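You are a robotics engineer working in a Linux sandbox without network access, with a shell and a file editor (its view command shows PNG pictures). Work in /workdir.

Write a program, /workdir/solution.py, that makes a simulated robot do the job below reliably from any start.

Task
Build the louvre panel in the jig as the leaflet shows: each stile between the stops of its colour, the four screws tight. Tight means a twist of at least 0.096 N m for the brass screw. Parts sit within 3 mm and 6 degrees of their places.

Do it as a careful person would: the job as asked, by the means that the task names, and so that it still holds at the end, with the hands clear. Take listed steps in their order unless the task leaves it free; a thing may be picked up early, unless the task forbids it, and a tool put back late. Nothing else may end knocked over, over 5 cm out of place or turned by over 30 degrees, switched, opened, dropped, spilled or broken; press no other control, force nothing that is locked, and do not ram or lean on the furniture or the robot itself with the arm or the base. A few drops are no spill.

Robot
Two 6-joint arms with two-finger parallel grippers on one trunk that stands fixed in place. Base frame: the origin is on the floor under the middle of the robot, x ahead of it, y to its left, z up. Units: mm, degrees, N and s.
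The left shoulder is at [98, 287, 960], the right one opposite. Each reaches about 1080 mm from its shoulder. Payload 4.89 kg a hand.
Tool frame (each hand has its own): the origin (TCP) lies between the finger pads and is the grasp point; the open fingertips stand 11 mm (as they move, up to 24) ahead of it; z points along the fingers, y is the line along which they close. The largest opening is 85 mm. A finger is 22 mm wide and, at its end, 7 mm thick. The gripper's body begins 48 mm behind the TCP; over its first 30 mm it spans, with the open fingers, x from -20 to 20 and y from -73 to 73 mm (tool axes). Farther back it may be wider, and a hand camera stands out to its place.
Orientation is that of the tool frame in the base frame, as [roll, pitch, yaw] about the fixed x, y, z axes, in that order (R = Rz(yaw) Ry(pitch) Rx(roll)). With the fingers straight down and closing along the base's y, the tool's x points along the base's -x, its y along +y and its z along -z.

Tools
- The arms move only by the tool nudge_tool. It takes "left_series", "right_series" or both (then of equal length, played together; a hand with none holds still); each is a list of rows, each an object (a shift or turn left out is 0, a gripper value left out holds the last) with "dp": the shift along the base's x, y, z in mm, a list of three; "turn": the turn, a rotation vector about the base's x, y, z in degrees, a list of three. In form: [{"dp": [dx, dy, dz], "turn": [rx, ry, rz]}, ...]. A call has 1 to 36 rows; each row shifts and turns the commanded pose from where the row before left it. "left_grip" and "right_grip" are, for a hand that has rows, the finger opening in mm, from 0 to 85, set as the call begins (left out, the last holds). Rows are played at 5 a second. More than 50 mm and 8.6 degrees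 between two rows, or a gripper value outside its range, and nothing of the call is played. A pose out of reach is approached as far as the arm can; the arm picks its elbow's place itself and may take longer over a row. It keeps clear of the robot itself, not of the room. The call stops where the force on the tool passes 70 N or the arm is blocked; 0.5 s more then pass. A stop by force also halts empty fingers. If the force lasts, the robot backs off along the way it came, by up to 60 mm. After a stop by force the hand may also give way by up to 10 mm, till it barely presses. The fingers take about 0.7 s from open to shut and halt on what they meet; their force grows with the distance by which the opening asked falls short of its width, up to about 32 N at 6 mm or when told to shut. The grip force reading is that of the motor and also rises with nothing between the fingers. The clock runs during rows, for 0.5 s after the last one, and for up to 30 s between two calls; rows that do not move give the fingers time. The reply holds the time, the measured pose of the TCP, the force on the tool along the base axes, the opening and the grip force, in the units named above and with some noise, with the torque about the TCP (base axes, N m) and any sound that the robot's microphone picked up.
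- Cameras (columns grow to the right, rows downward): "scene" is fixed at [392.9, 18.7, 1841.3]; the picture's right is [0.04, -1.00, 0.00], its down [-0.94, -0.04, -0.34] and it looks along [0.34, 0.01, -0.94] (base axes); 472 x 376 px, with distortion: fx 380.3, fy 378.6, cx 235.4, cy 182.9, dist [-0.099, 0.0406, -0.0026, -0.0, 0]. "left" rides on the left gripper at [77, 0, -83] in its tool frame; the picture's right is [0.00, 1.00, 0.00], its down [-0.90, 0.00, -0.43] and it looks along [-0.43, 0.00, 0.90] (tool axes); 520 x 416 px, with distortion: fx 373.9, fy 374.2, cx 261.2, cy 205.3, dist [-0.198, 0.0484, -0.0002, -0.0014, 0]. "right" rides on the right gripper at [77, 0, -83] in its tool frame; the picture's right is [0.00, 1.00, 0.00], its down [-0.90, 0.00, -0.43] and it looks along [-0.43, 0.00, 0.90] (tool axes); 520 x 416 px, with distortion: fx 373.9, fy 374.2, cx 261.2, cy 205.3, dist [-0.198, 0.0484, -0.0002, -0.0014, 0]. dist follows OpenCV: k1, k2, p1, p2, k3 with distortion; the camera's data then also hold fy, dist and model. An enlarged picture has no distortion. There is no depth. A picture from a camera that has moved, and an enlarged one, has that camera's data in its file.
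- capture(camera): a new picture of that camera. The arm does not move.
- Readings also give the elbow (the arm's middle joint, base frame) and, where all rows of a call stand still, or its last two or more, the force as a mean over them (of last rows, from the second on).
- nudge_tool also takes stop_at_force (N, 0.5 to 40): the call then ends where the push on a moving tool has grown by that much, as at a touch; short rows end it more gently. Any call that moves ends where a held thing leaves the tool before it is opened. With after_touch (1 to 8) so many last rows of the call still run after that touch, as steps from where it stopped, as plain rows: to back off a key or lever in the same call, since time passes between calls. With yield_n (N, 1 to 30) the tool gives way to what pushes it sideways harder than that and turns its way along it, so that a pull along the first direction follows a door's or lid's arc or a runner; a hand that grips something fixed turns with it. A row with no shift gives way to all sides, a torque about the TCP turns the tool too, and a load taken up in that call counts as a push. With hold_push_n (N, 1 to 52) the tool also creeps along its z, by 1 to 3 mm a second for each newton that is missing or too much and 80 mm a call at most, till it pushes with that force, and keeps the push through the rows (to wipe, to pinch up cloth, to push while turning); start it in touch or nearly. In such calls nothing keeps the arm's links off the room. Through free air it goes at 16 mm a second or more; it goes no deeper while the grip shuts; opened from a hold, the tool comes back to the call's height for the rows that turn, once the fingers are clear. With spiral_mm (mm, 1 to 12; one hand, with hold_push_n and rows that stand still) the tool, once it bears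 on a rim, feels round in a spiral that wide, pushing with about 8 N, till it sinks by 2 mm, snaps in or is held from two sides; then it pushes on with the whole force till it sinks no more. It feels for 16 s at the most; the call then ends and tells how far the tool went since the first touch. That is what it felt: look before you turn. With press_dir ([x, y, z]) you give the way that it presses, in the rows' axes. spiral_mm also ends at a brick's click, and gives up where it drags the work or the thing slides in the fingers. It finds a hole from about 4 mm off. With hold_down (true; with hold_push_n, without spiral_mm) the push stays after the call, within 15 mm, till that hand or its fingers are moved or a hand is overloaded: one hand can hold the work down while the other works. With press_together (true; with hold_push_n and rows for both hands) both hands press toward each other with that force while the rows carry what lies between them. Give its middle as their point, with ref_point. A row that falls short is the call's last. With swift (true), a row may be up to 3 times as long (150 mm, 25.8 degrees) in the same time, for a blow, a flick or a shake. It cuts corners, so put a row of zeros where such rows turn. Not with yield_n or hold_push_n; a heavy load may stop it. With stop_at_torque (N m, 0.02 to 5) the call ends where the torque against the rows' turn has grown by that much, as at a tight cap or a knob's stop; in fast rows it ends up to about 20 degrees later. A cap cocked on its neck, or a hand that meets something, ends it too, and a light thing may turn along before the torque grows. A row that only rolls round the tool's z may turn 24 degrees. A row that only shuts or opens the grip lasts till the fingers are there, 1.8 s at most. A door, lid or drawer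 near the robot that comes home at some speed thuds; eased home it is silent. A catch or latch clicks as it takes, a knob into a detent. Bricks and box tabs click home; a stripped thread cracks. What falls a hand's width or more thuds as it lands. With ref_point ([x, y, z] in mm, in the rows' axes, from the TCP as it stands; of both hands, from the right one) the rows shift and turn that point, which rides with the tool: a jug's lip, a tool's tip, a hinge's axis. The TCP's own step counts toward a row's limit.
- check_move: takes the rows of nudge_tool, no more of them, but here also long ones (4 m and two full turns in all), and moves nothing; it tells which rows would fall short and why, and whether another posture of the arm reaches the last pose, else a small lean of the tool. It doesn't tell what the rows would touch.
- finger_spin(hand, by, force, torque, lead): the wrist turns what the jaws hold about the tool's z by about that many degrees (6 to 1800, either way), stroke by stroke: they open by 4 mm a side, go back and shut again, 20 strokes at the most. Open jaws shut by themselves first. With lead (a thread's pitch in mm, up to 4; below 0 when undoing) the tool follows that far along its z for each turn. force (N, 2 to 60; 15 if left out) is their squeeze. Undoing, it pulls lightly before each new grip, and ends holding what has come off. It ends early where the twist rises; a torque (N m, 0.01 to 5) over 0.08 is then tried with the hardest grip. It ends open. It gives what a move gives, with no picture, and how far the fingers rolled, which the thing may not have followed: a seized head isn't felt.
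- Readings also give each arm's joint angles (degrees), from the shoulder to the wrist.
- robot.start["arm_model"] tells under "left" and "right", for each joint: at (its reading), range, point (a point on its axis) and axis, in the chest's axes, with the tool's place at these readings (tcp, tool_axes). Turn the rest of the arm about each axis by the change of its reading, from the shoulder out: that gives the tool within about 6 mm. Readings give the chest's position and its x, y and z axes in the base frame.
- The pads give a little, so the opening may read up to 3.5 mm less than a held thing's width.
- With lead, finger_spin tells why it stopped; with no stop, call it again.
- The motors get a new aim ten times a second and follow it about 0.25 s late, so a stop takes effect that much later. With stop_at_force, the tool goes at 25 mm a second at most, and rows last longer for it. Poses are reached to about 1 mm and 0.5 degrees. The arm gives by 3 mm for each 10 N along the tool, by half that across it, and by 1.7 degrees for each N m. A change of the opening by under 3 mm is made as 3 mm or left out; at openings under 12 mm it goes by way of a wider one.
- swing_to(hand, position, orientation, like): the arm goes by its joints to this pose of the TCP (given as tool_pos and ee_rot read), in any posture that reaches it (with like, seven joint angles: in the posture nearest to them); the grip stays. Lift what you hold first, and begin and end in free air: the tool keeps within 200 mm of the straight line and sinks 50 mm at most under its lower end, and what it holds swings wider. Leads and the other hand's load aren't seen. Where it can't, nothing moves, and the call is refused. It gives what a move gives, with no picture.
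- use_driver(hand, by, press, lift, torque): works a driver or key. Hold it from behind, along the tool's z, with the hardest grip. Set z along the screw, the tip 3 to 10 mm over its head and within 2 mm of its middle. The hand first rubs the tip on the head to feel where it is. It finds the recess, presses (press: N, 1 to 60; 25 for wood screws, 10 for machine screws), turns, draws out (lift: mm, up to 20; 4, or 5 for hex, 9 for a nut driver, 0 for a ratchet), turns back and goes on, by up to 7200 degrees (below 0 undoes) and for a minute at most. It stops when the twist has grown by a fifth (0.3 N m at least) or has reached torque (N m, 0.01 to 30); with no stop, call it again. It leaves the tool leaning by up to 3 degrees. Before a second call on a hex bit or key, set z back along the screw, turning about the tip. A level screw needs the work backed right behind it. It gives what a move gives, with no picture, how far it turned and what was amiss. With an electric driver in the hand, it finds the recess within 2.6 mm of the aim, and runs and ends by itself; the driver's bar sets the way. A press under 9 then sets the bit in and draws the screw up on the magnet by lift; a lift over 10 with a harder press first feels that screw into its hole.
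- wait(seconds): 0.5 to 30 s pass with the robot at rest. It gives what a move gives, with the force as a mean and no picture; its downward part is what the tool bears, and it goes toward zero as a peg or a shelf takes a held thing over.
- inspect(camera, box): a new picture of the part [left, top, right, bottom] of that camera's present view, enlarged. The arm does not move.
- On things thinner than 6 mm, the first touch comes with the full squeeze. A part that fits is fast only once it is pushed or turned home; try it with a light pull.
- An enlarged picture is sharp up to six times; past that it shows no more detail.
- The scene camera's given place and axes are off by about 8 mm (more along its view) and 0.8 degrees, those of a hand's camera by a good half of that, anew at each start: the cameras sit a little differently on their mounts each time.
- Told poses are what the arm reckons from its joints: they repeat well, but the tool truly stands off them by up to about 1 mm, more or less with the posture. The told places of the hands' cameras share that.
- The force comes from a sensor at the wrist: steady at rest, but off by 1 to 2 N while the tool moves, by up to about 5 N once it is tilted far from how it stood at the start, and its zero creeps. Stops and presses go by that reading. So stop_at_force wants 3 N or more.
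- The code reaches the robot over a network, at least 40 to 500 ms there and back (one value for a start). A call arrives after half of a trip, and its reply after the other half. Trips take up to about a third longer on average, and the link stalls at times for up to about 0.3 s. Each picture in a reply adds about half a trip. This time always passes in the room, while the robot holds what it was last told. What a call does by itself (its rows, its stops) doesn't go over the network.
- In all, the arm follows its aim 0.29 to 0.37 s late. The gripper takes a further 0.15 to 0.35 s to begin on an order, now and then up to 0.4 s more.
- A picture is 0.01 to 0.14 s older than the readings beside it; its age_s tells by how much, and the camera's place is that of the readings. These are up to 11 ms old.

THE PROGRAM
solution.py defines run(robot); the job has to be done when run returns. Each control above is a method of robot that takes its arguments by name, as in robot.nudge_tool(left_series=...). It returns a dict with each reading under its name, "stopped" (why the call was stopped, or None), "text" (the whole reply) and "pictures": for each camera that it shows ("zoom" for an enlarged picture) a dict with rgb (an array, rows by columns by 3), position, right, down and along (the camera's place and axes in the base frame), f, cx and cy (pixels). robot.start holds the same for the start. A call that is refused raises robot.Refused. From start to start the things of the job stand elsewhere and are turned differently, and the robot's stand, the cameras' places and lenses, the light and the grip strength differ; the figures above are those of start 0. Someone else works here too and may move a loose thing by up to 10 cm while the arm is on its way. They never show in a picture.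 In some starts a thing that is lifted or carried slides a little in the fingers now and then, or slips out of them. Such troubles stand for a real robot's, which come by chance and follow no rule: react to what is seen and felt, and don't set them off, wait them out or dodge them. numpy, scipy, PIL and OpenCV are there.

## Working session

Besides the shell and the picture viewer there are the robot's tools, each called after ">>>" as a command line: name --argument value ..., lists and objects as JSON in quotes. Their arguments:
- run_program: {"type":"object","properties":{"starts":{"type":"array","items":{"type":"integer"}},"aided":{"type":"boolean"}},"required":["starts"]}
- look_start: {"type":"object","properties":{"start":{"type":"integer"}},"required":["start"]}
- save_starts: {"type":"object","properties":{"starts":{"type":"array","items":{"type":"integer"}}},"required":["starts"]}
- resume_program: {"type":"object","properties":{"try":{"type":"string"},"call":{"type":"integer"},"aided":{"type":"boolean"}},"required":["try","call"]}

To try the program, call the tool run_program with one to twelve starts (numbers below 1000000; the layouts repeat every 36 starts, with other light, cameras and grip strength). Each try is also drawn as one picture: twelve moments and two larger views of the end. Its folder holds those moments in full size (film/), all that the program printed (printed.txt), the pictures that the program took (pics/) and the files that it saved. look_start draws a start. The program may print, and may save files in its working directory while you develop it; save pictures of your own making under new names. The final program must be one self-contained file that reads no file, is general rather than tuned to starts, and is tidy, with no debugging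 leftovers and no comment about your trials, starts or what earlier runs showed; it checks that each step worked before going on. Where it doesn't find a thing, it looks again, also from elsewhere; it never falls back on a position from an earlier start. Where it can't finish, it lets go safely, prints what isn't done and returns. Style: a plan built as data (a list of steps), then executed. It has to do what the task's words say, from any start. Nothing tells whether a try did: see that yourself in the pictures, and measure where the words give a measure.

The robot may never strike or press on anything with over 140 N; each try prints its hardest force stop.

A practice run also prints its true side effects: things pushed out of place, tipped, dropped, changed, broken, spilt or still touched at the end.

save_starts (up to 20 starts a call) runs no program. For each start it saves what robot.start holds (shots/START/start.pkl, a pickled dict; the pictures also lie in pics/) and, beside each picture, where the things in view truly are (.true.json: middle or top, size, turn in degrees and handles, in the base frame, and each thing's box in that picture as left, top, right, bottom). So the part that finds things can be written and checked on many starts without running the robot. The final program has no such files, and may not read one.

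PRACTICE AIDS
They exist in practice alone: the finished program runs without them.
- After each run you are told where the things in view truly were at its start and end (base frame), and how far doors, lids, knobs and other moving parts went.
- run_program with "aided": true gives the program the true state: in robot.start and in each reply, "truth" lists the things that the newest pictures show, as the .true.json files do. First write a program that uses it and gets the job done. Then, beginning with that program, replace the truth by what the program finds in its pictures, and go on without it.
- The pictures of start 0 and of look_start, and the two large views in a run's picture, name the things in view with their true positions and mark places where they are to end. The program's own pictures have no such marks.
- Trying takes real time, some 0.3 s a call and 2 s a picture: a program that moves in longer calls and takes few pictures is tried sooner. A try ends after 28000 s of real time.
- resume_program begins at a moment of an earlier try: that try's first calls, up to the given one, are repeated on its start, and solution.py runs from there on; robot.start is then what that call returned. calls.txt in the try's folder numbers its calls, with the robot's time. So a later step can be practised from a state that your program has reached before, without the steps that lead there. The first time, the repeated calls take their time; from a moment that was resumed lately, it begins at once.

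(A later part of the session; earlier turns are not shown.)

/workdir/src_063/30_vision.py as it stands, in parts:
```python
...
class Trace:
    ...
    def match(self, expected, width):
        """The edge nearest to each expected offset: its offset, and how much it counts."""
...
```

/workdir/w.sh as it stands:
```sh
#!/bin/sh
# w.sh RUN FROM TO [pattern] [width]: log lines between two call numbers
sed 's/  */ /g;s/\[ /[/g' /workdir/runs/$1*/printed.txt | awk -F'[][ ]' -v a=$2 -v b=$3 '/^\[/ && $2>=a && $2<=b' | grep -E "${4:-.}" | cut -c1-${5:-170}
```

```bash
cd /workdir; ./w.sh 063_start307 150 245 'offset|load|refit|gripped|grasp|TROUBLE' 175 | head -50; echo ...; ./w.sh 063_start307 410 482 'offset|load|refit|gripped|grasp|TROUBLE' 175 | head -50
```

```text
[159 321] refit blue stile 0.98 0.96 <[919.5 -2.4 770.4] r[0. -0.1 90.1]> [0.12 0.16 0.4 0.06 0. -0.24]
[159 321] refit red stile 0.86 0.70 <[738.9 -1.9 770.5] r[-0. -0. -89.9]> [0.19 -0.03 0.5 -0.01 0.03 0.02]
[159 321] refit rail 1 1.00 1.00 <[830. 118.4 769.5] r[-0.1 -0.1 -0.3]> [0.34 0.15 -0.58 -0.09 -0.03 0.2 ]
[163 328] refit rail 2 0.98 0.97 <[843.1 -590.5 757.9] r[0. -0. 177.]> [-0.36 0.69 -0.93 -0.02 0.02 0.06]
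[163 328] grasp rail 2 0.00 30.00 40.00 <[-0. 0. 16.7] r[180. 0. 180.]>
[168 342] refit rail 2 0.86 0.73 <[842.7 -590.9 757.9] r[-0. -0.1 176.9]> [-0.37 -0.37 -0.06 0.01 0.07 -0.14]
[173 352] gripped 30.00 [-0.14 -0.01 0.68] [-0.3 -0.23 0.6 -0.29 0.12 0.03]
[179 365] TROUBLE fit the right rail the rail 2 has slipped out of the right hand None None
[203 406] refit rail 2 1.00 1.00 <[857.4 -200.7 757.6] r[0.3 0.3 -15.2]> [0.52 0.3 -1.55 -0.04 0.02 -0.02]
[203 406] grasp rail 2 0.60 30.00 40.00 <[-0. 0. 16.7] r[180. 0. 180.]>
[207 414] refit rail 2 0.99 0.93 <[856.9 -201. 758.1] r[-0. -0.1 -15.4]> [-0.58 -0.35 0.08 -0.05 -0.11 -0.12]
[210 422] gripped 30.00 [0. 0.44 1.05] [-0.97 0.03 -0. -0.22 -0.04 0.06]
[216 430] load 30.00 0.96 0.87 [-0.49 -0.04 -0.18 0.05 0.17 0.03]
[216 430] offset red stile 1.00 [0.37 0.23 1.76 0.3 0.3 0.18] [-0.76 -0.13 -0.16]
[216 430] offset blue stile 0.00 [2. 1.5 2. 0.3 0.3 0.2] [0. 0. 0.]
[226 446] load 30.00 0.90 0.74 [-2.06 -0.05 0.29 0.06 -0.48 -0.06]
[226 446] offset red stile 1.00 [2. 0.2 1.79 0.29 0.3 0.17] [-0.59 -0. -0.3 ]
[226 446] offset blue stile 0.00 [2. 1.5 2. 0.3 0.3 0.2] [0. 0. 0.]
[233 458] load 30.00 0.95 0.88 [-0.69 0.04 -0.16 0.02 0.09 0.03]
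[233 458] offset red stile 1.00 [1.99 0.2 1.81 0.29 0.3 0.17] [-0.65 0.02 -0.14]
[233 458] offset blue stile 0.00 [2. 1.5 2. 0.3 0.3 0.2] [0. 0. 0.]
[242 474] load 30.00 0.95 0.89 [-0.16 0.03 -0.13 0.04 0.15 0.02]
[242 474] offset red stile 0.93 [1.97 0.23 1.82 0.29 0.3 0.17] [-0.66 0.04 -0.04]
[242 474] offset blue stile 0.00 [2. 1.5 2. 0.3 0.3 0.2] [0. 0. 0.]
...
[414 793] refit rail 2 1.00 1.00 <[828.3 -22.4 770.3] r[-0.7 0. -89.9]> [-0.94 0.13 0.45 0. -0.07 -0.07]
[414 793] grasp rail 2 0.00 30.00 40.00 <[-0. 0. 16.7] r[180. 0. 180.]>
[419 807] refit rail 2 0.98 0.86 <[829. -22.4 770.6] r[-0. 0. -89.9]> [0.69 0.01 0.59 0.02 0.02 0. ]
[422 814] gripped 30.00 [-0.02 -0.08 0.9 ] [0.12 0.58 0.6 0.2 -0.2 -0.09]
[428 824] load 30.00 0.86 0.75 [-1.83 -0.04 0.17 0.02 -0.28 0.08]
[428 824] offset red stile 1.00 [2. 0.2 1.81 0.29 0.3 0.17] [-0.83 0.01 -0.12]
[428 824] offset blue stile 0.00 [2. 1.5 2. 0.3 0.3 0.2] [0. 0. 0.]
[436 837] load 30.00 0.95 0.89 [-1.39 0.04 -0.29 -0.02 0.4 0.04]
[436 837] offset red stile 1.00 [1.95 0.23 1.86 0.29 0.3 0.18] [-1. 0.15 0.02]
[436 837] offset blue stile 0.00 [2. 1.5 2. 0.3 0.3 0.2] [0. 0. 0.]
[444 852] load 30.00 0.93 0.83 [-0.39 0.02 -0.22 -0.06 0.19 0.02]
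[444 852] offset red stile 1.00 [1.99 0.24 1.84 0.29 0.3 0.18] [-0.67 0.04 -0.2 ]
[444 852] offset blue stile 0.00 [2. 1.5 2. 0.3 0.3 0.2] [0. 0. 0.]
[452 866] load 30.00 0.93 0.78 [3.22 -0. 0.12 -0. -0.18 -0.02]
[452 866] offset red stile 1.00 [1.44 0.23 1.85 0.29 0.3 0.16] [-0.78 0.02 -0.32]
[452 866] offset blue stile 0.00 [2. 1.5 2. 0.3 0.3 0.2] [0. 0. 0.]
[463 887] load 30.00 0.87 0.76 [-2.48 -0.05 -3.35 0.01 -0.11 -0.07]
[463 887] offset red stile 1.00 [1.99 0.2 1.83 0.29 0.3 0.17] [-0.85 0. 0.23]
[463 887] offset blue stile 0.00 [2. 1.5 2. 0.3 0.3 0.2] [0. 0. 0.]
[471 901] load 30.00 0.89 0.67 [2.19 -0.01 0.07 -0.02 -0.32 -0.01]
[471 901] offset red stile 1.00 [0.39 0.22 1.86 0.29 0.3 0.16] [-1.12 -0.04 -0.22]
[471 901] offset blue stile 0.00 [2. 1.5 2. 0.3 0.3 0.2] [0. 0. 0.]
[481 924] refit blue stile 0.96 0.93 <[919.4 -2.8 770.3] r[-0. -0. 90.1]> [-0.16 -0.36 0.32 0.03 -0.01 -0.05]
[481 924] refit red stile 0.84 0.63 <[738.7 -2. 770.3] r[-0. -0. -90.1]> [-0.16 -0.16 0.32 -0. 0.02 -0.17]
[481 924] refit rail 2 0.98 0.96 <[829.5 -122.9 769.2] r[0.2 -0.1 -0.1]> [1.13 -0.99 -0.84 0.13 0.12 -0.06]
```

```bash
cd /workdir; ./w.sh 063_start307 210 282 'down|TROUBLE' 175 | awk 'NR%1==0' | head -40; echo ...; ./w.sh 063_start307 428 482 'down|TROUBLE' 175 | head -50; ./w.sh 063_start307 140 160 'down|load|offset' 175; ls runs/063_start307 | grep -i "load_rail\|load rail" | head -30
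```

```text
[220 436] down False [0.3 0.1 -0.3] [0.01 -0.01 0.04] [0.69 -0.68 39.47 0.05 0.27 -0.08]
[221 439] down True [-1.1 0.3 -0.1] [-0.04 -0.05 0.03] [0.19 -0.88 34.87 0.04 0.07 -0.08]
[222 441] down True [-0.3 0. 0.5] [0.04 -0.11 0.03] [-0.01 -0.78 34.57 0.14 -0.13 -0.18]
[227 449] down False [-0.1 0.2 -0.3] [-0.02 0. 0.01] [0.42 0.55 39.5 0.2 -0.01 0.25]
[228 452] down True [0.1 0.2 0.8] [0. 0.02 0.01] [0.02 0.75 35.8 0.1 -0.51 0.25]
[229 454] down True [0. -0.3 0.9] [0.04 -0.01 -0.02] [0.02 0.75 35.7 0. -0.51 0.35]
[236 464] down False [0.2 0.5 0. ] [-0.11 0.02 0.04] [-0.18 0.46 39.18 0.02 0.08 -0.12]
[237 467] down True [0.1 0.5 1.2] [-0.1 -0.06 0.04] [0.42 0.16 35.88 0.12 -0.12 -0.22]
[238 469] down True [0.2 0.2 1.9] [-0.06 -0.07 0.02] [0.02 0.16 35.48 0.12 -0.42 -0.22]
[246 480] down False [0.4 0.4 -0.2] [0. 0. 0.] [-0.1 -0.04 39.34 0.06 -0.08 0.3 ]
[247 484] down True [-0.3 0.2 1.5] [0.01 -0.18 -0.01] [0.7 -0.04 35.34 0.16 -0.28 0.3 ]
[248 485] down True [-0.2 0.1 1.5] [0.04 -0.18 0. ] [0.9 -0.04 35.24 0.16 -0.28 0.3 ]
[254 494] down False [0.2 -0.2 -0.2] [0.02 -0.14 0.03] [-0.09 0.22 38.93 0.09 0.36 -0.26]
[255 498] down True [-0.2 -0.2 0.7] [0.01 -0.12 0.03] [0.01 -0.08 33.53 0.19 0.26 -0.26]
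[256 500] down True [0. -0.1 1. ] [0.03 -0.14 0.03] [-0.29 -0.08 33.13 0.19 0.16 -0.26]
[262 509] down False [0.9 0.6 0. ] [0. 0.14 0.02] [0.56 -0.27 39.18 0.23 -0.02 -0.22]
[263 512] down True [0. 0.4 1.7] [0.02 -0.09 0.01] [1.16 -0.27 35.98 0.23 -0.22 -0.22]
[264 514] down True [0.1 0.1 0.4] [0.08 0. 0.03] [0.66 -0.27 35.58 0.23 -0.62 -0.22]
[270 523] down False [0.2 0. -0.4] [0.09 -0.08 0. ] [0.45 0.22 37.94 -0.2 -0.12 0.3 ]
[271 526] down True [0.6 0.4 1. ] [0.06 -0.06 0.01] [0.35 0.82 35.44 -0.2 -0.02 0.3 ]
[272 528] down True [0.3 0.1 1.3] [0.08 -0.06 0. ] [0.65 0.72 35.04 -0.2 0.08 0.3 ]
[278 536] down False [0.3 0.5 -0.3] [-0.09 0.1 -0.02] [0.52 -0.28 39.02 0.3 0.12 -0.21]
[279 540] down True [0. 0.7 0.3] [-0.11 0.01 -0.02] [1.02 -0.28 35.42 0.3 -0.28 -0.21]
[280 542] down True [0.3 -0.4 2.2] [0.02 -0.05 -0.02] [1.12 -0.28 35.72 0.3 -0.08 -0.21]
[282 543] TROUBLE fit the right rail the rail 2 does not go down into its place None None
...
[430 828] down False [-0.4 0.1 -0.1] [-0.03 -0.11 0. ] [-0.19 -0.2 38.69 0.22 0.02 0.16]
[431 831] down True [-1.2 0.2 1.6] [-0.07 -0.19 -0.02] [-0.39 0. 36.19 0.22 -0.18 0.16]
[432 833] down True [-1. -0.3 1.3] [0. -0.16 0. ] [-0.39 0. 36.19 0.22 -0.08 0.16]
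[438 842] down False [-0.2 0.3 0. ] [-0.09 0.05 0.05] [0.01 -0.39 39.34 0.19 -0.19 -0.3 ]
[439 845] down True [-0.7 0. 1.8] [-0.05 -0.12 0.04] [0.71 -0.39 35.24 0.19 -0.29 -0.3 ]
[440 847] down True [-0.3 0.2 1.6] [-0.09 -0.07 0.05] [0.81 -0.29 35.14 0.19 -0.29 -0.3 ]
[446 856] down False [0.4 0.4 0.1] [-0.11 -0.01 0.03] [0.75 -0.03 38.84 0.13 0.11 0.22]
[447 859] down True [-0.2 0.1 1.3] [-0.05 -0.18 0.03] [1.05 -0.13 35.24 0.13 0.01 0.12]
[448 861] down True [-0.4 0.2 1.6] [-0.07 -0.22 0.01] [1.25 -0.13 35.24 0.13 0.01 0.12]
[454 870] down False [0.4 0.1 0. ] [0.04 -0.03 0.02] [0.63 -0.43 38.19 0.13 0.03 0.2 ]
[455 872] down True [-0.7 0.4 0.5] [-0.01 -0.12 0.02] [0.43 -0.43 34.99 0.13 -0.07 0.2 ]
[456 874] down True [-0.6 0.3 -0.2] [0.01 -0.02 0.01] [0.23 -0.33 33.69 0.13 0.13 0.2 ]
[457 878] down False [0. 0.2 -0.1] [0.02 -0.01 0.02] [0.33 -0.63 28.69 0.13 0.03 0.2 ]
[458 880] down False [0. 0.2 0.4] [0.01 -0.1 0. ] [0.13 -0.63 4.59 0.13 0.02 0.1 ]
[459 882] down True [-0.1 0. 1.6] [0.09 -0.11 0. ] [0.33 -0.53 3.39 0.03 0.23 0.1 ]
[465 891] down False [0.2 0.2 0.1] [0. -0.01 0.04] [-0.32 0.14 38.61 0.04 -0.29 0.04]
[466 895] down True [-0.3 0.3 1.9] [-0.04 -0.15 0.03] [-0.22 0.04 34.71 0.04 -0.49 0.04]
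[467 897] down True [0.4 0.5 1.3] [-0.08 -0.09 0.01] [-0.12 0.04 34.61 0.04 -0.49 0.04]
[473 906] down False [0.1 0.5 -0.1] [0.01 -0.04 0.02] [-0.88 -0.22 39.13 0.02 -0.11 0.02]
[474 911] down False [0. 0.2 0.5] [0.12 -0.06 0.03] [-0.18 0.28 27.63 0.02 -0.11 0.12]
[475 914] down False [0.5 0. -0.2] [0.08 0.02 0.01] [0.02 0.28 4.63 0.02 -0.11 0.12]
[476 916] down True [0.1 0.2 1.8] [0.1 0.09 0. ] [-0.08 0.28 0.23 0.02 -0.21 0.12]
[148 297] load 30.00 0.98 0.93 [-0.04 -0.05 -0.31 0.03 -0.21 -0.18]
[148 297] offset red stile 1.00 [2. 0.33 1.91 0.3 0.3 0.17] [-0.03 0. 0.16]
[148 297] offset blue stile 0.53 [1.07 1.08 0.87 0.29 0.28 0.19] [0.06 -0.57 0.64]
[151 302] down False [0.2 -0.4 0.4] [0.03 0.03 -0.01] [0.76 -0.03 38.51 0.03 -0.11 -0.22]
[152 308] down True [0.2 -0.5 -0.6] [0.05 0.04 -0.02] [0.86 0.67 28.91 0.03 -0.11 -0.12]
[153 310] down False [0.1 0.6 -0.1] [-0.06 0.02 -0.02] [1.06 0.47 4.91 0.03 -0.11 -0.22]
[154 313] down True [0.2 -0.3 1.8] [-0.01 0.03 -0.03] [1.06 0.47 -0.09 0.03 -0.11 -0.22]
v0148_load_rail_1_15.pkl
v0216_load_rail_2_27.pkl
v0226_load_rail_2_28.pkl
v0233_load_rail_2_29.pkl
v0242_load_rail_2_30.pkl
v0252_load_rail_2_31.pkl
v0260_load_rail_2_32.pkl
v0268_load_rail_2_33.pkl
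v0276_load_rail_2_34.pkl
v0315_load_rail_2_40.pkl
v0323_load_rail_2_41.pkl
v0331_load_rail_2_42.pkl
v0340_load_rail_2_43.pkl
v0352_load_rail_2_44.pkl
v0361_load_rail_2_45.pkl
v0369_load_rail_2_46.pkl
v0379_load_rail_2_47.pkl
v0428_load_rail_2_56.pkl
v0436_load_rail_2_57.pkl
v0444_load_rail_2_58.pkl
v0452_load_rail_2_59.pkl
v0463_load_rail_2_60.pkl
v0471_load_rail_2_61.pkl
```

```bash
cd /workdir; cat src/20*
```

```text
# ---------------------------------------------------------------- shapes
# Each long part has its length along its own x, and its middle at its origin.

class Shape:
    """Edges to look for in pictures, and boxes that hide things and that the arms must miss."""

    def __init__(self, edges, boxes, piece=9.0):
        self.edges = np.array(edges, float).reshape(-1, 2, 3)
        boxes = np.array(boxes, float).reshape(-1, 3, 2)
        self.low, self.high = boxes.min(2), boxes.max(2)
        self.size = self.high.max(0, initial=0) - self.low.min(0, initial=0)
        mids, halves = [], []
        owners = []  # dev
        for a, b in self.edges:
            length = np.linalg.norm(b - a)
            trim = min(1.5, 0.2 * length) / length
            n = max(1, round(length / piece))
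            for k in range(n):
                mids.append(a + (b - a) * (trim + (1 - 2 * trim) * (k + 0.5) / n))
                halves.append((b - a) * (1 - 2 * trim) * 0.5 / n)
                owners.append(owners[-1] + (k == 0) if owners else 0)  # dev
        self.mids, self.halves = np.reshape(mids, (-1, 3)), np.reshape(halves, (-1, 3))
        self.owners = np.array(owners, int)  # dev

    def pieces(self, eye):
        """The middles and half lengths of the edge pieces that an eye at this point sees."""
        seen = self.meets(eye, self.mids, -0.15) == 1
        return self.mids[seen], self.halves[seen]

    def meets(self, eye, points, swell=0.0):
        """At what share of the way from the eye to each point the boxes, swollen by so many mm, are met; else 1."""
        way = points - eye
        way = np.where(np.abs(way) < 1e-6, 1e-6, way)[:, None]
        a, b = (self.low - swell - eye) / way, (self.high + swell - eye) / way
        enter, leave = np.minimum(a, b).max(2), np.maximum(a, b).min(2)
        return np.where((enter < leave) & (leave > 0), enter, 1.0).min(1, initial=1.0)

    def skin(self):
        """Points along the boxes' long edges, to stand for the shape while it is carried."""
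        points = []
        for low, high in zip(self.low, self.high):
            counts = np.where(high - low == (high - low).max(), (high - low) // 12 + 2, 2).astype(int)
            points += itertools.product(*map(np.linspace, low, high, counts))
        return np.array(points)


class Turned(Shape):
    """A round thing along z, given by the (radius, z) corners of its profile. Its edges are its outline."""

    def __init__(self, profile, piece):
        self.profile, self.piece = np.array(profile, float), piece
        spans = [(max(a[0], b[0]), a[1], b[1]) for a, b in zip(profile, profile[1:]) if b[1] - a[1] > 0.1]
        super().__init__([], [[(-r, r), (-r, r), (low, high)] for r, low, high in spans])

    def pieces(self, eye):
        edges, (radii, zs) = [], self.profile.T
        for r, z in self.profile:
            edges += circle(0, 0, z, r, max(12, round(6.3 * r / self.piece)))
        for (r, low), (s, high) in zip(self.profile, self.profile[1:]):
            touch = (r + (s - r) / (high - low) * (eye[2] - low)) / max(np.hypot(*eye[:2]), 1e-6)
            for a in np.arctan2(eye[1], eye[0]) + np.array([-1, 1]) * np.arccos(np.clip(touch, -1, 1)):
                edges += [((r * np.cos(a), r * np.sin(a), low), (s * np.cos(a), s * np.sin(a), high))] * int(abs(touch) < 1)
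        cut = Shape(edges, [], self.piece)
        ways = (cut.mids - eye) / np.linalg.norm(cut.mids - eye, axis=1, keepdims=True)
        spots = cut.mids[:, None] + ways[:, None] * np.linspace(-1, 1, 161)[:, None] * np.ptp(zs)
        depth = np.interp(spots[..., 2], zs, radii, 0, 0) - np.hypot(spots[..., 0], spots[..., 1])
        depth = np.minimum(depth, np.minimum(spots[..., 2] - zs[0], zs[-1] - spots[..., 2]))
        outer = depth.max(1) < 0.1
        return cut.mids[outer], cut.halves[outer]


class Rounded(Shape):
    """A shape whose first box has rounded edges. These show only where they form its outline."""
    RADIUS = 6.0

    def pieces(self, eye):
        edges, core = [], np.array([self.low[0] + self.RADIUS, self.high[0] - self.RADIUS])
        for axis, ends in itertools.product(range(3), itertools.product((0, 1), repeat=2)):
            across = np.delete(np.arange(3), axis)
            way = eye[across] - core[ends, across]
            for a in np.arctan2(*way[::-1]) + np.array([-1, 1]) * np.arccos(min(self.RADIUS / np.hypot(*way), 1)):
                normal, edge = np.array([np.cos(a), np.sin(a)]), core.copy()
                edge[:, across] = core[ends, across] + self.RADIUS * normal
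                edges += [edge] * all((normal > 0) == ends)
        outline, (mids, halves) = Shape(edges, [], 6.0), super().pieces(eye)
        return np.vstack([mids, outline.mids]), np.vstack([halves, outline.halves])


def loop(points):
    return [(points[k - 1], points[k]) for k in range(len(points))]


def rectangle(xs, ys, z):
    return loop([(xs[0], ys[0], z), (xs[1], ys[0], z), (xs[1], ys[1], z), (xs[0], ys[1], z)])


def circle(x, y, z, radius, sides=8):
    angles = (np.arange(sides) + 0.5) * 2 * np.pi / sides
    r = radius * (1 + 0.5 * (np.pi / sides) ** 2 * 0.85)
    return loop([(x + r * np.cos(a), y + r * np.sin(a), z) for a in angles])


def box_edges(xs, ys, zs):
    uprights = [((x, y, zs[0]), (x, y, zs[1])) for x in xs for y in ys]
    return rectangle(xs, ys, zs[0]) + rectangle(xs, ys, zs[1]) + uprights


def around(*sizes):
    return [(-s / 2, s / 2) for s in sizes]


def stile_shape(side):
    """The teeth face +y. The grooves run down toward -x if side is 1, toward +x if it is -1."""
    edges = rectangle((-135, 135), (-15, 15), -18)
    edges += [((-135, -15, 18), (135, -15, 18))]
    for s in (-1, 1):
        edges += [((135 * s, -15, 18), (135 * s, 15, 18))]
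        edges += [((135 * s, y, -18), (135 * s, y, 18)) for y in (-15, 15)]
        edges += rectangle((105 * s, 133 * s), (-14, 3), 18) + circle(HOLE_X * s, HOLE_Y, 18, 2.65)
        edges += [((x * s, 5, 16.7), (x * s, 15, 16.7)) for x in (113.8, 126.2)]
        edges += [((x * s, 15, -14), (x * s, 15, 16.7)) for x in (113.8, 126.2)]
        edges += [((113.8 * s, 5, 18), (126.2 * s, 5, 18))]
    mouths = np.arange(-64, 97, 32.0)
    for x in mouths:
        edges += [(((x - 6.5) * side, 5, 17), ((x - 6.5) * side, 15, 17)),
                  (((x - 6) * side, 5, 18), ((x + 2) * side, 5, 18)),
                  (((x - 7) * side, 15, 17), ((x - 30) * side, 15, -6))]
    for a, b in zip([-112.5, *(mouths + 6)], [*(mouths - 7.5), 112.5]):
        edges += [((a * side, 15, 18), (b * side, 15, 18))]
    return Shape(edges, [around(270, 30, 36)])


def rail_shape():
    body = around(149, 30, 36)
    edges = [((-74.5, y, z), (74.5, y, z)) for y in (-15, 15) for z in (-18, 18)]
    boxes = [body]
    for s in (-1, 1):
        x, end = 74.5 * s, 84.5 * s
        boxes.append([(x, end), (-5.8, 5.8), (-14, 18)])
        edges += loop([(end, -5.8, -14), (end, 5.8, -14), (end, 5.8, 18), (end, -5.8, 18)])
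        edges += [((x, -15, -18), (x, 15, -18))]
        for t in (-1, 1):
            edges += [((x, 5.8 * t, 18), (x, 15 * t, 18)), ((x, 15 * t, -18), (x, 15 * t, 18))]
            edges += [((x, 5.8 * t, z), (end, 5.8 * t, z)) for z in (-14, 18)]
    return Shape(edges, boxes)


def bead_shape():
    body = around(270, 30, 8)
    edges = box_edges(*body)[:8] + circle(-HOLE_X, HOLE_Y, 4, 3) + circle(HOLE_X, HOLE_Y, 4, 3)
    return Shape(edges, [body])


def slat_shape():
    """Standing on edge, with its thickness along y."""
    body = around(169, 6.8, 37.4)
    return Shape(box_edges(*body), [body], piece=7.0)


def jig_shape():
    """The origin is the middle of the plate's top; the red stops are on the -x side."""
    plate = [(-124.4, 124.4), (-164.3, 164.3), (-12, 0)]
    edges, boxes = rectangle(plate[0], plate[1], 0), [plate]
    for s, t in itertools.product((-1, 1), repeat=2):
        xs, (inner, bevel, outer) = (78 * s, 118.7 * s), (136.7 * t, 140.6 * t, 152.6 * t)
        edges += [((xs[0], y, z), (xs[1], y, z))
                  for y, z in ((outer, 42), (bevel, 42), (inner, 40.5), (inner, 0), (outer, 0))]
        for x in xs:
            edges += [((x, bevel, 42), (x, outer, 42)), ((x, inner, 0), (x, outer, 0)),
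                      ((x, inner, 0), (x, inner, 40.5)), ((x, outer, 0), (x, outer, 42))]
        block = [(105.5 * s, 118.5 * s), (100.2 * t, 129.3 * t), (0, 41)]
        edges += rectangle(block[0], block[1], 41)
        boxes += [[xs, (inner, outer), (0, 42)], block]
    return Shape(edges, boxes)


def comb_shape():
    """The origin is on the bench; the slats stand across it, 32 mm apart."""
    racks = [[(-100, 100), (47.4 * s, 62.6 * s), (0, 22)] for s in (-1, 1)]
    return Shape([edge for rack in racks for edge in rectangle(*rack[:2], 22)], [[(-100, 100), (-65, 65), (0, 8)], *racks])


def block(xs, ys, zs):
    return Shape([], [[xs, ys, zs]])


def plain_block(length, width, height):
    body = [*around(length, width), (0, height)]
    return Shape(box_edges(*body), [body])


def ring(radius):
    return Shape(circle(0, 0, 0, radius, 12), [[*around(2 * radius, 2 * radius), (-1, -0.5)]])


def driver_shape():
    """The electric driver, upright, with the middle of the cross on its top at the origin."""
    edges = []
    for s in (-1, 1):
        edges += loop([(21 * s, -13, -94), (21 * s, 13, -94), (21 * s, 13, -30), (21 * s, -13, -30)])
        for swap in (slice(None), slice(None, None, -1)):
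            strokes = [((1.1 * s, t * 1.1), (1.1 * s, t * 5)) for t in (-1, 1)] + [((5 * s, -1.1), (5 * s, 1.1))]
            edges += [((*a[swap], 0), (*b[swap], 0)) for a, b in strokes]
    boxes = [[(-21, 21), (-21, 21), (-108, 0)], [(-13, 13), (-34, 34), (-146, -108)], [(-3, 3), (-3, 3), (-BIT, -146)]]
    return Rounded(edges, boxes, piece=6.0)


def fingertip(gap):
    """How far the fingertips stand ahead of the TCP at this opening."""
    return np.sqrt(57.15 ** 2 - (gap / 2 - 6.1) ** 2) - 32.75


def gripper_shape(gap):
    """The pads' outline and the boxes of fingers and links, in the tool frame."""
    tip, half = fingertip(gap), gap / 2
    edges, boxes = [], []
    for s in (-1, 1):
        inner, outer = (half + 0.15) * s, (half + 6.7) * s
        edges += [((-11, inner, tip - 34), (-11, inner, tip - 5)), ((11, outer, tip - 12), (11, outer, tip - 4)),
                  ((10, inner, tip - 3.3), (10, outer, tip - 3.3))]
        boxes += [[(-10.9, 10.9), (inner, outer), (tip - 38, tip - 4.5)],
                  [(-7, 7), (inner, outer), (tip - 38, tip)],
                  [(-7, 7), (inner, (half + 14) * s), (tip - 45, tip - 9)],
                  [(-20, 20), ((half + 1) * s, (half + 17) * s), (tip - 70, tip - 36)],
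                  [(-15, 15), (inner, (half + 38) * s), (tip - 70, tip - 38)]]
    return Shape(edges, boxes, piece=4.0)


STILE = {"red": stile_shape(1), "blue": stile_shape(-1)}
RAIL, BEAD, SLAT, JIG = rail_shape(), bead_shape(), slat_shape(), jig_shape()
COMB, DRIVER, SCREW_BLOCK, TOOL_BLOCK = comb_shape(), driver_shape(), plain_block(190, 32, 15), plain_block(190, 70, 70)
SCREW = Turned([(1.8, -12), (2.4, -11), (2.4, 8.1), (4.65, 8.15), (4.65, 10.7), (3.7, 12)], 2.5)
TIP = Turned([(0.7, 0), (2.9, 6), (3, 60)], 4.0)  # the driver's bit
HOLE = ring(3)  # in a bead
```

```bash
cd /workdir; python3 - <<'E'
import glob,re,os,collections
for run in ('048','053','057','061','063'):
    out=[]
    for d in sorted(glob.glob(f'runs/{run}_start*')):
        c=collections.Counter()
        for f in os.listdir(d):
            m=re.match(r'v\d+_load_(.*)_\d+\.pkl',f)
            if m: c[m.group(1)]+=1
        out.append(d[-3:]+':'+' '.join(''.join(str(c[k]) if c[k]<10 else f'({c[k]})' for k in ks) for ks in (['red_stile','blue_stile'],['rail_1','rail_2'],[f'slat_{i}' for i in range(1,7)],['bead_1','bead_2'])))
    print(run,' | '.join(out))
E
cat /tmp/simb.txt | cut -c1-200
```

```text
048 109:11 11 000000 11 | 111:11 14 000000 11 | 114:11 11 000000 11 | 124:11 11 000000 11 | 125:11 11 000000 11 | 127:11 41 000000 11 | 128:11 11 000000 11 | 129:11 11 000000 11 | 130:00 00 000000 00 | 133:11 11 000000 11 | 140:11 14 000000 11 | 141:11 11 000000 11
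053 146:11 11 000000 11 | 148:11 11 000000 11 | 149:11 11 000000 11 | 151:11 31 000000 11 | 152:11 41 000000 11 | 153:11 31 000000 11 | 154:11 14 000000 11 | 155:11 11 000000 11 | 156:11 11 000000 00 | 157:11 11 000000 11 | 158:11 11 000000 11 | 159:11 11 000000 11
057 180:00 00 000000 00 | 198:11 19 000000 11 | 203:11 11 000000 11 | 204:11 12 000000 11 | 206:11 11 000000 11 | 207:11 12 000000 11 | 208:11 13 000000 11 | 209:11 33 000000 11 | 210:11 31 000000 11 | 211:11 21 000000 11 | 214:11 41 000000 11 | 215:11 3(12) 000000 11
061 300:11 11 000000 11 | 301:11 11 000000 11 | 302:11 21 000000 11 | 303:11 61 000000 11 | 304:11 11 000000 11 | 305:11 31 000000 11 | 306:11 11 000000 11 | 307:11 17 000000 00 | 308:11 11 000000 11 | 309:00 00 000000 00 | 310:11 11 000000 11 | 311:11 54 000000 11
063 301:21 11 000000 11 | 305:11 21 000000 11 | 307:11 1(22) 000000 11 | 308:11 11 000000 11 | 309:11 31 000000 11 | 310:11 11 000000 11 | 312:11 12 000000 11 | 313:11 12 000000 11 | 314:11 11 000000 11 | 315:11 11 000000 11 | 316:11 11 000000 11 | 317:11 21 000000 11
```

```bash
cd /workdir; cat src/70*
```

```text
# ---------------------------------------------------------------- screws
# The left hand stands each screw in its hole, holding it by the head.

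SCREWS = [f"screw {k}" for k in range(1, 5)]
BEAD_TOP = PLATE + 44
STARTED, DRIVEN = BEAD_TOP + 3, BEAD_TOP - 8  # the height of a screw's middle, stood in its hole and tight
LYING_SLACK = (0, 1.5, 1.5, 5, 0, 0)
SCREW_SPOTS = [(120, 230), (150, 420), (-40, 260), (-40, 450), (220, 120), (0, 0), (-60, -200)]  # where to look for loose ones


def head_grasp(lean):
    """The tool's pose in a standing screw's frame, with the head just inside the pads' ends."""
    return shift(z=10) @ turn(y=-lean) @ FINGERS_DOWN @ shift(-3, 0, 4.5 - fingertip(9))


def lying_grasp(yaw, tilt, aside=0.0):
    """(cost, width, grasp) for a lying screw, with the pads' lowest corner on the bench.

    At yaw 0 or 180 the pads meet the sides of the head, at 90 or 270 the screw's two ends; else they turn it as they close.
    aside, from -1 to 1, moves them along their faces, as far as they still catch the screw."""
    askew = abs((yaw + 90) % 180 - 90)
    x, height, width = (9.9, 4.65, 9.0) if askew < 8 else (0.0, 3.4, 18.0 if askew < 28 else 24.0)
    sin, cos, lean = max(abs(np.sin(np.radians(tilt))), 0.01), np.cos(np.radians(tilt)), np.sign(tilt)
    inset = np.clip(0.35 * height / sin, height / (sin + cos), 11)
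    depth = (height - inset * sin) / cos
    on_pad = inset / cos if aside * lean >= 0 else min(depth / sin, (22 - inset) / cos)
    on_screw = max((x - along) * np.cos(np.radians(yaw)) * np.sign(aside) for along in (-6, max(x, 6)))
    aside *= max(on_pad - 2.5, 0) + on_screw
    anchor = turn(y=-83) @ shift(x, 0, height - 3.4) @ turn(z=yaw) @ shift(aside) @ turn(y=-tilt)
    grasp = anchor @ FINGERS_DOWN @ shift(lean * (inset - 11), 0, depth - fingertip(width))
    return abs(tilt) / 10 + abs(aside) / 4 + np.interp(askew, (0, 5, 45, 70, 90), (0, 1, 5, 10, 3)), width, grasp


def on_its_head(T):
    return T[2, 2] < -0.9


def lying_flat(T):
    """The pose of a screw that lies flat under one at this pose."""
    floor = min(apply(T, (0, 0, z))[2] - radius * np.hypot(*T[:2, 2]) for z, radius in ((-11, 2.4), (8, 4.65), (12, 3.7)))
    return T if abs(T[2, 2]) < 0.2 else flat(*T[:2, 3], floor, np.degrees(np.arctan2(T[1, 2], T[0, 2]))) @ KINDS["screw"].rest


def facing(point, z, turns):
    """Upright poses over a point, turned by these angles from the left arm's heading."""
    return [flat(*point[:2], z, heading("left", point) + yaw) for yaw in turns]


def look_down_at(shop, point, far, side=0):
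    """A close view of a point on top of something, from wherever the left hand has a free sight of it; if asked, from a side."""
    turns = (0, -20, 20, -40, 40) if side else (0, -20, 20, -40, 40, -70, 70, -110, 110, -150, 150)
    patch = [edge[0] for edge in circle(0, 0, 3, 7)]
    return shop.left.look_at(point, far, heading("left", point) + 80 * side, 30 if side else 10, turns, patch=patch)


def block_seats(world):
    return [world.poses["screw block"] @ shift(x, 0, 16) for x in (-75, -25, 25, 75) if "screw block" in world.poses]


def covers_block(view, T):
    """How much of the place of a screw's head looks unlike the block's wood round it: from 0 to 1."""
    head = [(x, y, 11) for x in range(-3, 4) for y in range(-3, 4) if np.hypot(x, y) < 3.7]
    head, wood = (view.sample(view.project(apply(T, points))[None])[0] + 8 for points in (head, [a for a, _ in circle(0, 0, -1, 12)]))
    return np.mean(np.abs(np.log(head / np.median(wood, 0))).max(1) > 0.2)


def standing_screws(shop):
    world = shop.world
    if "screw block" not in world.poses:
        return []
    view = shop.left.look_at(apply(world.poses["screw block"], (0, 0, 15)), 220, tilt=20)
    keep("block", view)  # dev
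    if not world.refit("screw block", [view], (4, 4, 0, 0, 0, 2)):
        raise Trouble("the screw block is not where it was")
    seats = [facing(T[:3, 3], BENCH + 16, [0])[0] for T in block_seats(world)]
    merits = np.array([Fit(SCREW, T, [view], (1.5, 1.5, 0, 1, 1, 0)).share + brassiness(view, T, 0) + covers_block(view, T) for T in seats])
    note("standing", merits)  # dev
    return [seats[k] for k in np.argsort(-np.minimum(merits, 1.8), kind="stable") if merits[k] > 1.3]


def brass_in(colours):
    r, g, b = (colours[..., k] + 8 for k in range(3))
    return ramp(r * b / (g * g), 0.85, 0.55) * (r > 1.02 * g)


def brassiness(view, T, low=-10):
    """How much the view shows the colour of brass where a screw's head, and its shank down to low, would be: from 0 to 1."""
    points = [*itertools.product((-2.5, 0, 2.5), (-2.5, 0, 2.5), [10]), *itertools.product([0], [0], range(low, 8, 2))]
    return np.mean(brass_in(view.sample(view.project(apply(T, points))[None])))


def loose_screws(shop, view, centre, reach, count):
    """(merit, pose) for what looks like a screw round a point, lying or on its head, on the bench or on something; the best first."""
    kind, things = KINDS["screw"], shop.world.on_bench()
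    known = [(shop.world.shapes[name], T) for name, T in shop.world.poses.items() if name in ("leaflet", "driver", *SLATS, *SCREWS)]
    known += [(SCREW, T) for T in block_seats(shop.world) if shop.block_in_use]
    found = []
    for score, T in kind.guesses([view], centre, (reach, reach), count, known, Relief(things, centre, reach)):
        way = view.pose[:3, 3] - T[:3, 3]
        on_head = shift(*T[:3, 3] + 8.6 * way / way[2]) @ turn(x=180)
        fits = [kind.fit(T, [view], things), Fit(SCREW, on_head, [view], (8, 8, 0, 0, 0, 0), things)] if score > 0.2 else []
        found += [(fit.share + fit.support + brassiness(view, fit.pose), fit.pose) for fit in fits]
    return sorted(found, key=lambda pair: -pair[0])


def agreement(T, views, things):
    """How many edges a screw at about this pose explains in these views, and how much it looks like one, from 0 to 3."""
    fits = [Fit(SCREW, T, [view], (0.8, 0.8, 0.8, 2, 2, 0), things) for view in views]
    return np.mean([(fit.score, fit.share + fit.support + brassiness(view, fit.pose)) for fit, view in zip(fits, views)], 0)


def propped_poses(views, point, things):
    """Likely poses for a screw close to a point that has one end on the ground and leans on something."""
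    turns = np.array([turn(z=yaw) @ turn(y=dip) for dip in (24, 36, 48, 60, 72) for yaw in range(0, 360, 12)])
    feet = point + np.array([*itertools.product(np.arange(-21, 22, 1.5), np.arange(-21, 22, 1.5), [0])])
    feet[:, 2] = Relief(things, point, 24)(feet) + 3.5
    lines, scores = feet[:, None, None] + turns[:, None, :3, 2] * np.arange(0, 21, 5)[:, None], 0.0
    for view in views:
        pixels = view.project(lines)
        brass = view.sample(pixels.reshape(len(feet), -1, 2), cv2.GaussianBlur(brass_in(view.smooth), (0, 0), 3))
        scores += (brass.reshape(pixels.shape[:3]).mean(2) - 0.3) * (10 + np.linalg.norm(pixels[:, :, 0] - pixels[:, :, -1], axis=2))
    guesses = [shift(*lines[scores[:, k].argmax(), k, 2]) @ turns[k] for k in np.argsort(-scores.max(0))[:8]]
    return [Fit(SCREW, T @ turn(x=flip), views, (1.5, 2, 2, 8, 8, 0), things).pose for T in guesses for flip in (0, 180)]


def screw_near(shop, point):
    """The pose of the loose screw within a few cm of a point, from close by; None if there is none."""
    views = [look_down_at(shop, point, 170)]
    keep("lying", views[0])  # dev
    found = loose_screws(shop, views[0], point, 44, 5)
    note("lying", *[np.r_[merit, brassiness(views[0], T), T[:3, 3].round()] for merit, T in found[:3]])  # dev
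    merit, T = found[0] if found else (0.0, None)
    if found and brassiness(views[0], T) > 0.4 and (merit < 2.6 or on_its_head(T)):
        for side in (-1, 1):
            with contextlib.suppress(NoWay):
                views.append(look_down_at(shop, T[:3, 3], 170, side))
                keep("propped", views[-1], T=T)  # dev
        poses = [T, *propped_poses(views, T[:3, 3], shop.world.on_bench())]
        edges, merits = np.transpose([agreement(pose, views, shop.world.on_bench()) for pose in poses])
        best = edges.argmax() if edges.max() > edges[0] + 2 else 0
        note("PROPPED", len(views), edges[0], merits[0], edges.max(), merits[edges.argmax()], poses[best])  # dev
        merit, T = merits[best] if best else merit, poses[best]
    return T if merit > 1.9 else None


def likely_places(shop, name):
    """Yields points where a loose screw may lie: where it was last, then what overviews of the bench show."""
    last, checked = [np.r_[T[:2, 3], BENCH] for T in [shop.world.lost.get(name)] if T is not None], []
    yield from (point + (0, 0, Relief(shop.world.on_bench(), point, 10, 10)(point) - BENCH + 3) for point in last)
    for x, y in [*(apply(inverse(shop.right.jig), point)[:2] for point in last), *SCREW_SPOTS]:
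        with contextlib.suppress(NoWay):
            view, = shop.overview(shop.left, [(x, y)], 300)
            found = loose_screws(shop, view, shop.spot(x, y), 220, 16)
            note("loose", *[np.r_[merit, T[:3, 3].round()] for merit, T in found[:4]])  # dev
            for merit, T in found[:6]:
                if (merit > 1.6 or brassiness(view, T) > 0.55) and all(np.linalg.norm(T[:3, 3] - point) > 15 for point in checked):
                    checked.append(T[:3, 3])
                    yield T[:3, 3]


def find_screw(shop, name):
    for point in likely_places(shop, name):
        with contextlib.suppress(NoWay):
            T = screw_near(shop, point)
            if T is not None:
                return T
    raise Trouble("no screw is to be seen")


def screw_rests(shop):
    """Poses for a screw on the free bench and what speaks against each, the best first: they let it be taken by its head."""
    spots = np.array([shop.spot(x, y, BENCH - PLATE) for x in range(-120, 181, 20) for y in range(190, 581, 30)])
    room = gaps_to(spots[:, None], np.zeros(1), shop.world.things(), BENCH + 1)
    spots, room = spots[room > 20], room[room > 20]
    rests = np.array([flat(*spot, yaw) @ KINDS["screw"].rest for spot in spots for yaw in range(0, 360, 15)])
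    slanting, steep = (np.minimum(shop.left.price(rests @ lying_grasp(0, tilt)[2], 19.0, (), 30.0, BENCH + 1), 20).reshape(len(spots), -1)
                       for tilt in (-60, 0))
    costs = slanting + (np.roll(slanting, 1, 1) + np.roll(slanting, -1, 1)) / 4
    costs = (costs + 0.3 * steep.mean(1)[:, None] + 0.1 * np.maximum(50 - room, 0)[:, None]).ravel()
    return rests[np.argsort(costs)], np.sort(costs)


def sweep_screw(shop, name):
    """With the shut fingertips, tips a screw off its head, or sweeps one that allows no grip into the open. Tells where to."""
    hand, world, T = shop.left, shop.world, shop.world.poses[name]
    tall = on_its_head(T)
    spot, tip = lying_flat(T)[:3, 3] - (0, 0, 3.4), np.array([*itertools.product((-11, 11), (-7, 7), [fingertip(0)])])
    tools = np.array([turn(z=heading("left", spot) + yaw) @ turn(y=-lean) @ turn(z=spin) @ FINGERS_DOWN @ shift(z=-fingertip(0))
                      for yaw in (-90, -45, 0, 45, 90) for lean in (8, 20, 32, 44) for spin in range(0, 360, 30)])
    tools[:, 2, 3] -= spread_out(tools, tip)[:, :, 2].min(1)
    tools = tools[hand.room(shift(*spot + (0, 0, 35)) @ tools, 0.0, skip=(name, "other hand")) > -12]
    options = []
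    for yaw, aside in itertools.product(range(0, 360, 15), (0, -5, 5, -9, 9)):
        way, middle = turn(z=yaw)[:3, 0], spot + aside * turn(z=yaw)[:3, 1]
        room = gaps_to((spot + 35 * way)[None, None], np.zeros(1), world.things(skip=(name,)), spot[2] + 1)[0]
        x, y, _ = apply(inverse(hand.jig), spot + 35 * way)
        if room > 2 and x > -150 and (abs(x) > 90 or abs(y) > 120):  # neither off the bench nor in among the slats
            back = 18 + 8 * abs(T[:3, 2] @ way)
            costs = np.max([hand.price(shift(*middle + far * way) @ tools, 0.0, (name,), 25.0, spot[2] + 1)
                            for far in np.linspace(-back, 20, 4)], 0)
            costs += way @ unit(spot - shoulder("left")) * 4 + max(30 - room, 0) / 3 + abs(aside) * (0.2 + np.abs(tools[:, :3, 0] @ way))
            starts = shift(*middle - back * way) @ tools
            costs += world.qualms(starts) + spread_out(tools, tip)[:, :, 2].mean(1) / 2
            options.append((costs.min(), starts[costs.argmin()], way, back))
    cost, start, way, back = min(options, key=lambda option: option[0], default=[NO_WAY] * 4)
    note("SWEEP", cost, start, way)  # dev
    if cost > 0.9 * NO_WAY:
        raise Trouble("the screw lies where the fingers cannot get at it")
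    hand.travel(above(start, 25), 0.0)
    hand.settle(above(start, 25))
    if not hand.slide((0, 0, -21), 5.0):
        hand.slide((0, 0, -7), 3.0, 1.0)
    if tall:
        hand.line(above(hand.aim, 13), 7)
    if hand.slide((back + (10 if tall else 22)) * way + (0, 0, 1), 8.0, 2.0) or hand.pose[2, 3] > start[2, 3] + 3:
        world.snags.append(start)
    hand.line(above(hand.aim, 25), 8)
    world.lost[name] = shift(*(15 if tall else 30) * way) @ world.poses.pop(name)
    return world.lost[name][:3, 3]


def lay_handy(shop, name):
    """Lays a screw that cannot be taken by its head where it can, or at least nearer to that. Tells where it lies."""
    hand, (rests, costs) = shop.left, screw_rests(shop)
    if hand.held != name:
        T = lying_flat(shop.world.poses[name])
        square = [lying_grasp(yaw, tilt) for yaw in range(0, 360, 90) for tilt in range(-60, 45, 4)]
        anyhow = [lying_grasp(*way) for way in itertools.product(range(0, 360, 5), range(-60, 45, 6), (0, -0.6, 0.6, -1, 1))]
        choice = (choose_grasp(hand, name, square, rests[costs < costs[0] + 8][:12], 30.0, T, 11)
                  or choose_grasp(hand, name, anyhow, (), 30.0, T, 20))
        if choice is None:
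            return sweep_screw(shop, name)
        level = inverse(shop.world.poses[name]) @ T
        take(hand, name, (*choice[:2], level @ choice[2]), LYING_SLACK, 30.0, touch=True)
        hand.load = SCREW, hand.load[1] @ level
    set_down(hand, rests[np.argsort(costs + hand.price(rests @ inverse(hand.load[1]), hand.gap + 6, floor=BENCH + 1))])
    shop.world.lost[name] = shop.world.poses.pop(name)
    return shop.world.lost[name][:3, 3]


def held_by_head(hand):
    return hand.load[1][2, 2] < -0.75 and 7 < hand.gap < 11


def pick_screw(shop, name, seats):
    hand, world = shop.left, shop.world
    for other in set(SCREWS) - shop.seated:
        world.drop(other)
    if shop.tries or not {"comb", "screw block"} <= set(world.poses):
        shop.survey_supplies()
    if (shop.block_in_use and name not in world.lost) != (shop.tries % 3 == 2):  # every third try starts at the less likely place
        standing = standing_screws(shop)
        shop.block_in_use = len(standing) > 0
        options = [(abs(lean - 15) / 8 + abs(yaw) / 30, 9.0, turn(z=yaw) @ head_grasp(lean))
                   for lean in (0, 10, 16, 22, 28, 33, 37) for yaw in (0, -25, 25, -50, 50, -75, 75)]
        for T in standing:
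            world.put(name, SCREW, T)
            choice = choose_grasp(hand, name, options, seats, 30.0)
            if choice is not None:
                return take(hand, name, choice, (2, 2, 0, 1, 1, 0), 30.0)
        world.drop(name)
    T = find_screw(shop, name)
    options = [((60 - tilt) / 4, *lying_grasp(0, -tilt)[1:]) for tilt in (60, 56, 52, 48)]
    for limit in (18 if shop.tries % 2 else NO_WAY, *[NO_WAY] * 4):  # every other try, it rather moves a screw out of a tight spot
        world.put(name, SCREW, T)
        choice = None if T[2, 2] < 0 else choose_grasp(hand, name, options, seats, 30.0, limit=limit)
        if choice is not None:
            return take(hand, name, choice, LYING_SLACK, 30.0, touch=True)
        T = screw_near(shop, sweep_screw(shop, name) if on_its_head(T) else lay_handy(shop, name))
        if T is None:
            break
    raise Trouble("the screw does not lie where it can be taken")


def find_hole(view, place):
    """The middle of the screw hole near its place, or None if it does not show."""
    keep("hole", view)  # dev
    spots = place + np.dstack([*np.mgrid[-7:7.1:0.5, -7:7.1:0.5], np.zeros((29, 29))])
    light = cv2.GaussianBlur(view.sample(view.project(spots)).sum(2), (0, 0), 3)
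    fit = Fit(HOLE, shift(*spots.reshape(-1, 3)[light.argmin()]), [view], (1, 1, 0, 0, 0, 0))
    note("hole", fit.share, light.min() / np.median(light), fit.pose[:3, 3] - place)  # dev
    return fit.pose[:3, 3] if fit.share > 0.6 and light.min() < 0.55 * np.median(light) else None


def stands_in_hole(shop, name, view, hole):
    """Whether a screw shows standing in a hole, by its outline and its colour. If so, it counts as seated."""
    fit = Fit(SCREW, facing(hole, STARTED, [0])[0], [view], (1.5, 1.5, 1, 2, 2, 0), shop.world.things(skip=(name,)))
    brass = brassiness(view, fit.pose, 0)
    note("STANDS", name, fit.share, brass, fit.pose[:3, 3] - (*hole[:2], STARTED), tilt_of(fit.pose))  # dev
    shows = fit.share > 0.2 and brass > 0.15 and fit.share + brass > 0.75
    if not shows or fit.pose[2, 3] > STARTED + 4 or np.linalg.norm(fit.pose[:2, 3] - hole[:2]) > 3.5:
        return False
    shop.world.put(name, SCREW, facing(fit.pose[:3, 3], STARTED, [0])[0])
    shop.seated.add(name)
    return True


def straighten_bead(shop, side, end, force):
    """Pushes an end of a bead back against the jig's outer stops, with the right hand's shut fingertips."""
    hand = shop.right
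    shop.park(shop.left)
    options = [(lean / 3 - y / 10, hand.jig @ shift(48 * side, y * end, 37.5 + 0.2 * lean) @ turn(0.5 * lean, -0.87 * lean))
               for lean in (0, 6, 12, 16) for y in (0, 18, 36)]
    costs, poses = (np.array(part) for part in zip(*options))
    poses = poses @ turn(z=90) @ FINGERS_DOWN @ shift(z=-fingertip(0))
    start = poses[np.argmin(costs + hand.price(shift(21 * side, 0, 12) @ poses, 0.0))]
    hand.travel(above(start, 25), 0.0)
    hand.settle(above(start, 25))
    if not hand.slide((0, 0, -25), 4.0, 2.0):
        hand.slide((24 * side, 0, 0), force, 1.0)
        note("straightened", force, start, hand.force, np.r_[difference(start, hand.pose)])  # dev
        hand.line(moved(hand.aim, (-4 * side, 0, 0)), 4)
    hand.line(above(hand.aim, 25), 12)
    shop.park(hand)


def line_up(shop, name, side, end):
    """The middle of a screw's hole, or None if the screw stands in it. A bead that has swung inboard there is pushed back first."""
    hand = shop.left
    place = apply(hand.jig, (95 * side, HOLE_X * end, 44))
    for force, allowed in ((0.0, 2.2), (5.0, 2.2), (9.0, 2.6), (13.0, 3.2)):
        if force:
            straighten_bead(shop, side, end, force)
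        hole = find_hole(look_down_at(shop, place, 160), place)
        if hole is None and stands_in_hole(shop, name, hand.look_at(place, 170, heading("left", place), 50), place):
            return None
        if hole is not None and side * (place[0] - hole[0]) < allowed:
            return hole
    raise Trouble("the screw hole does not show in its place")


def fit_screw(shop, name, side, end):
    hand = shop.left
    shop.park(shop.right)
    if hand.held and (shop.tries % 2 == 0 or not held_by_head(hand)):
        lay_handy(shop, name)
    hole = line_up(shop, name, side, end)
    if hole is None:
        return
    seats = facing(hole, STARTED, range(-45, 46, 15))
    if not hand.held:
        pick_screw(shop, name, seats)
    seat = seats[best_seat(hand, [above(seat, 1) for seat in seats], 30.0)]
    hover = above(seat, 21) @ inverse(hand.load[1])
    beside = moved(hover, shop.spot(104 * side, 150, 52) - hole)  # the way along the bead keeps the screw off the open slats
    if hand.room([beside], load=hand.load)[0] > 14:
        hand.travel(beside)
    hand.travel(hover)
    for dx, dy in WIDE_SEARCH:
        view = hand.look()
        check_load(hand, view, (0.5, 0.4, 0.8, 3, 6, 0))
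        seen = find_hole(view, hole)  # seen in one picture, the hole and the screw share most of the camera's error
        goal = moved(seat @ shift(dx, dy), 0 if seen is None else 0.7 * (seen - hole)) @ inverse(hand.load[1])
        hand.settle(above(goal, 14))
        hand.slide((0, 0, -15), 3.5, 1.0)
        short = hand.pose[2, 3] - goal[2, 3]
        note("screw down", dx, dy, hand.force, np.r_[difference(goal, hand.pose)])  # dev
        if short < 3.5:
            break
        hand.line(above(hand.aim, 21 - short), 6)
    else:
        raise Trouble("the screw does not enter its hole")
    leave(hand, 30.0)
    shop.world.lost[name] = shop.world.poses.pop(name)
    view = hand.look()
    keep("stood", view)  # dev
    if not stands_in_hole(shop, name, view, hole):
        raise Trouble("the screw does not stand in its hole")
```

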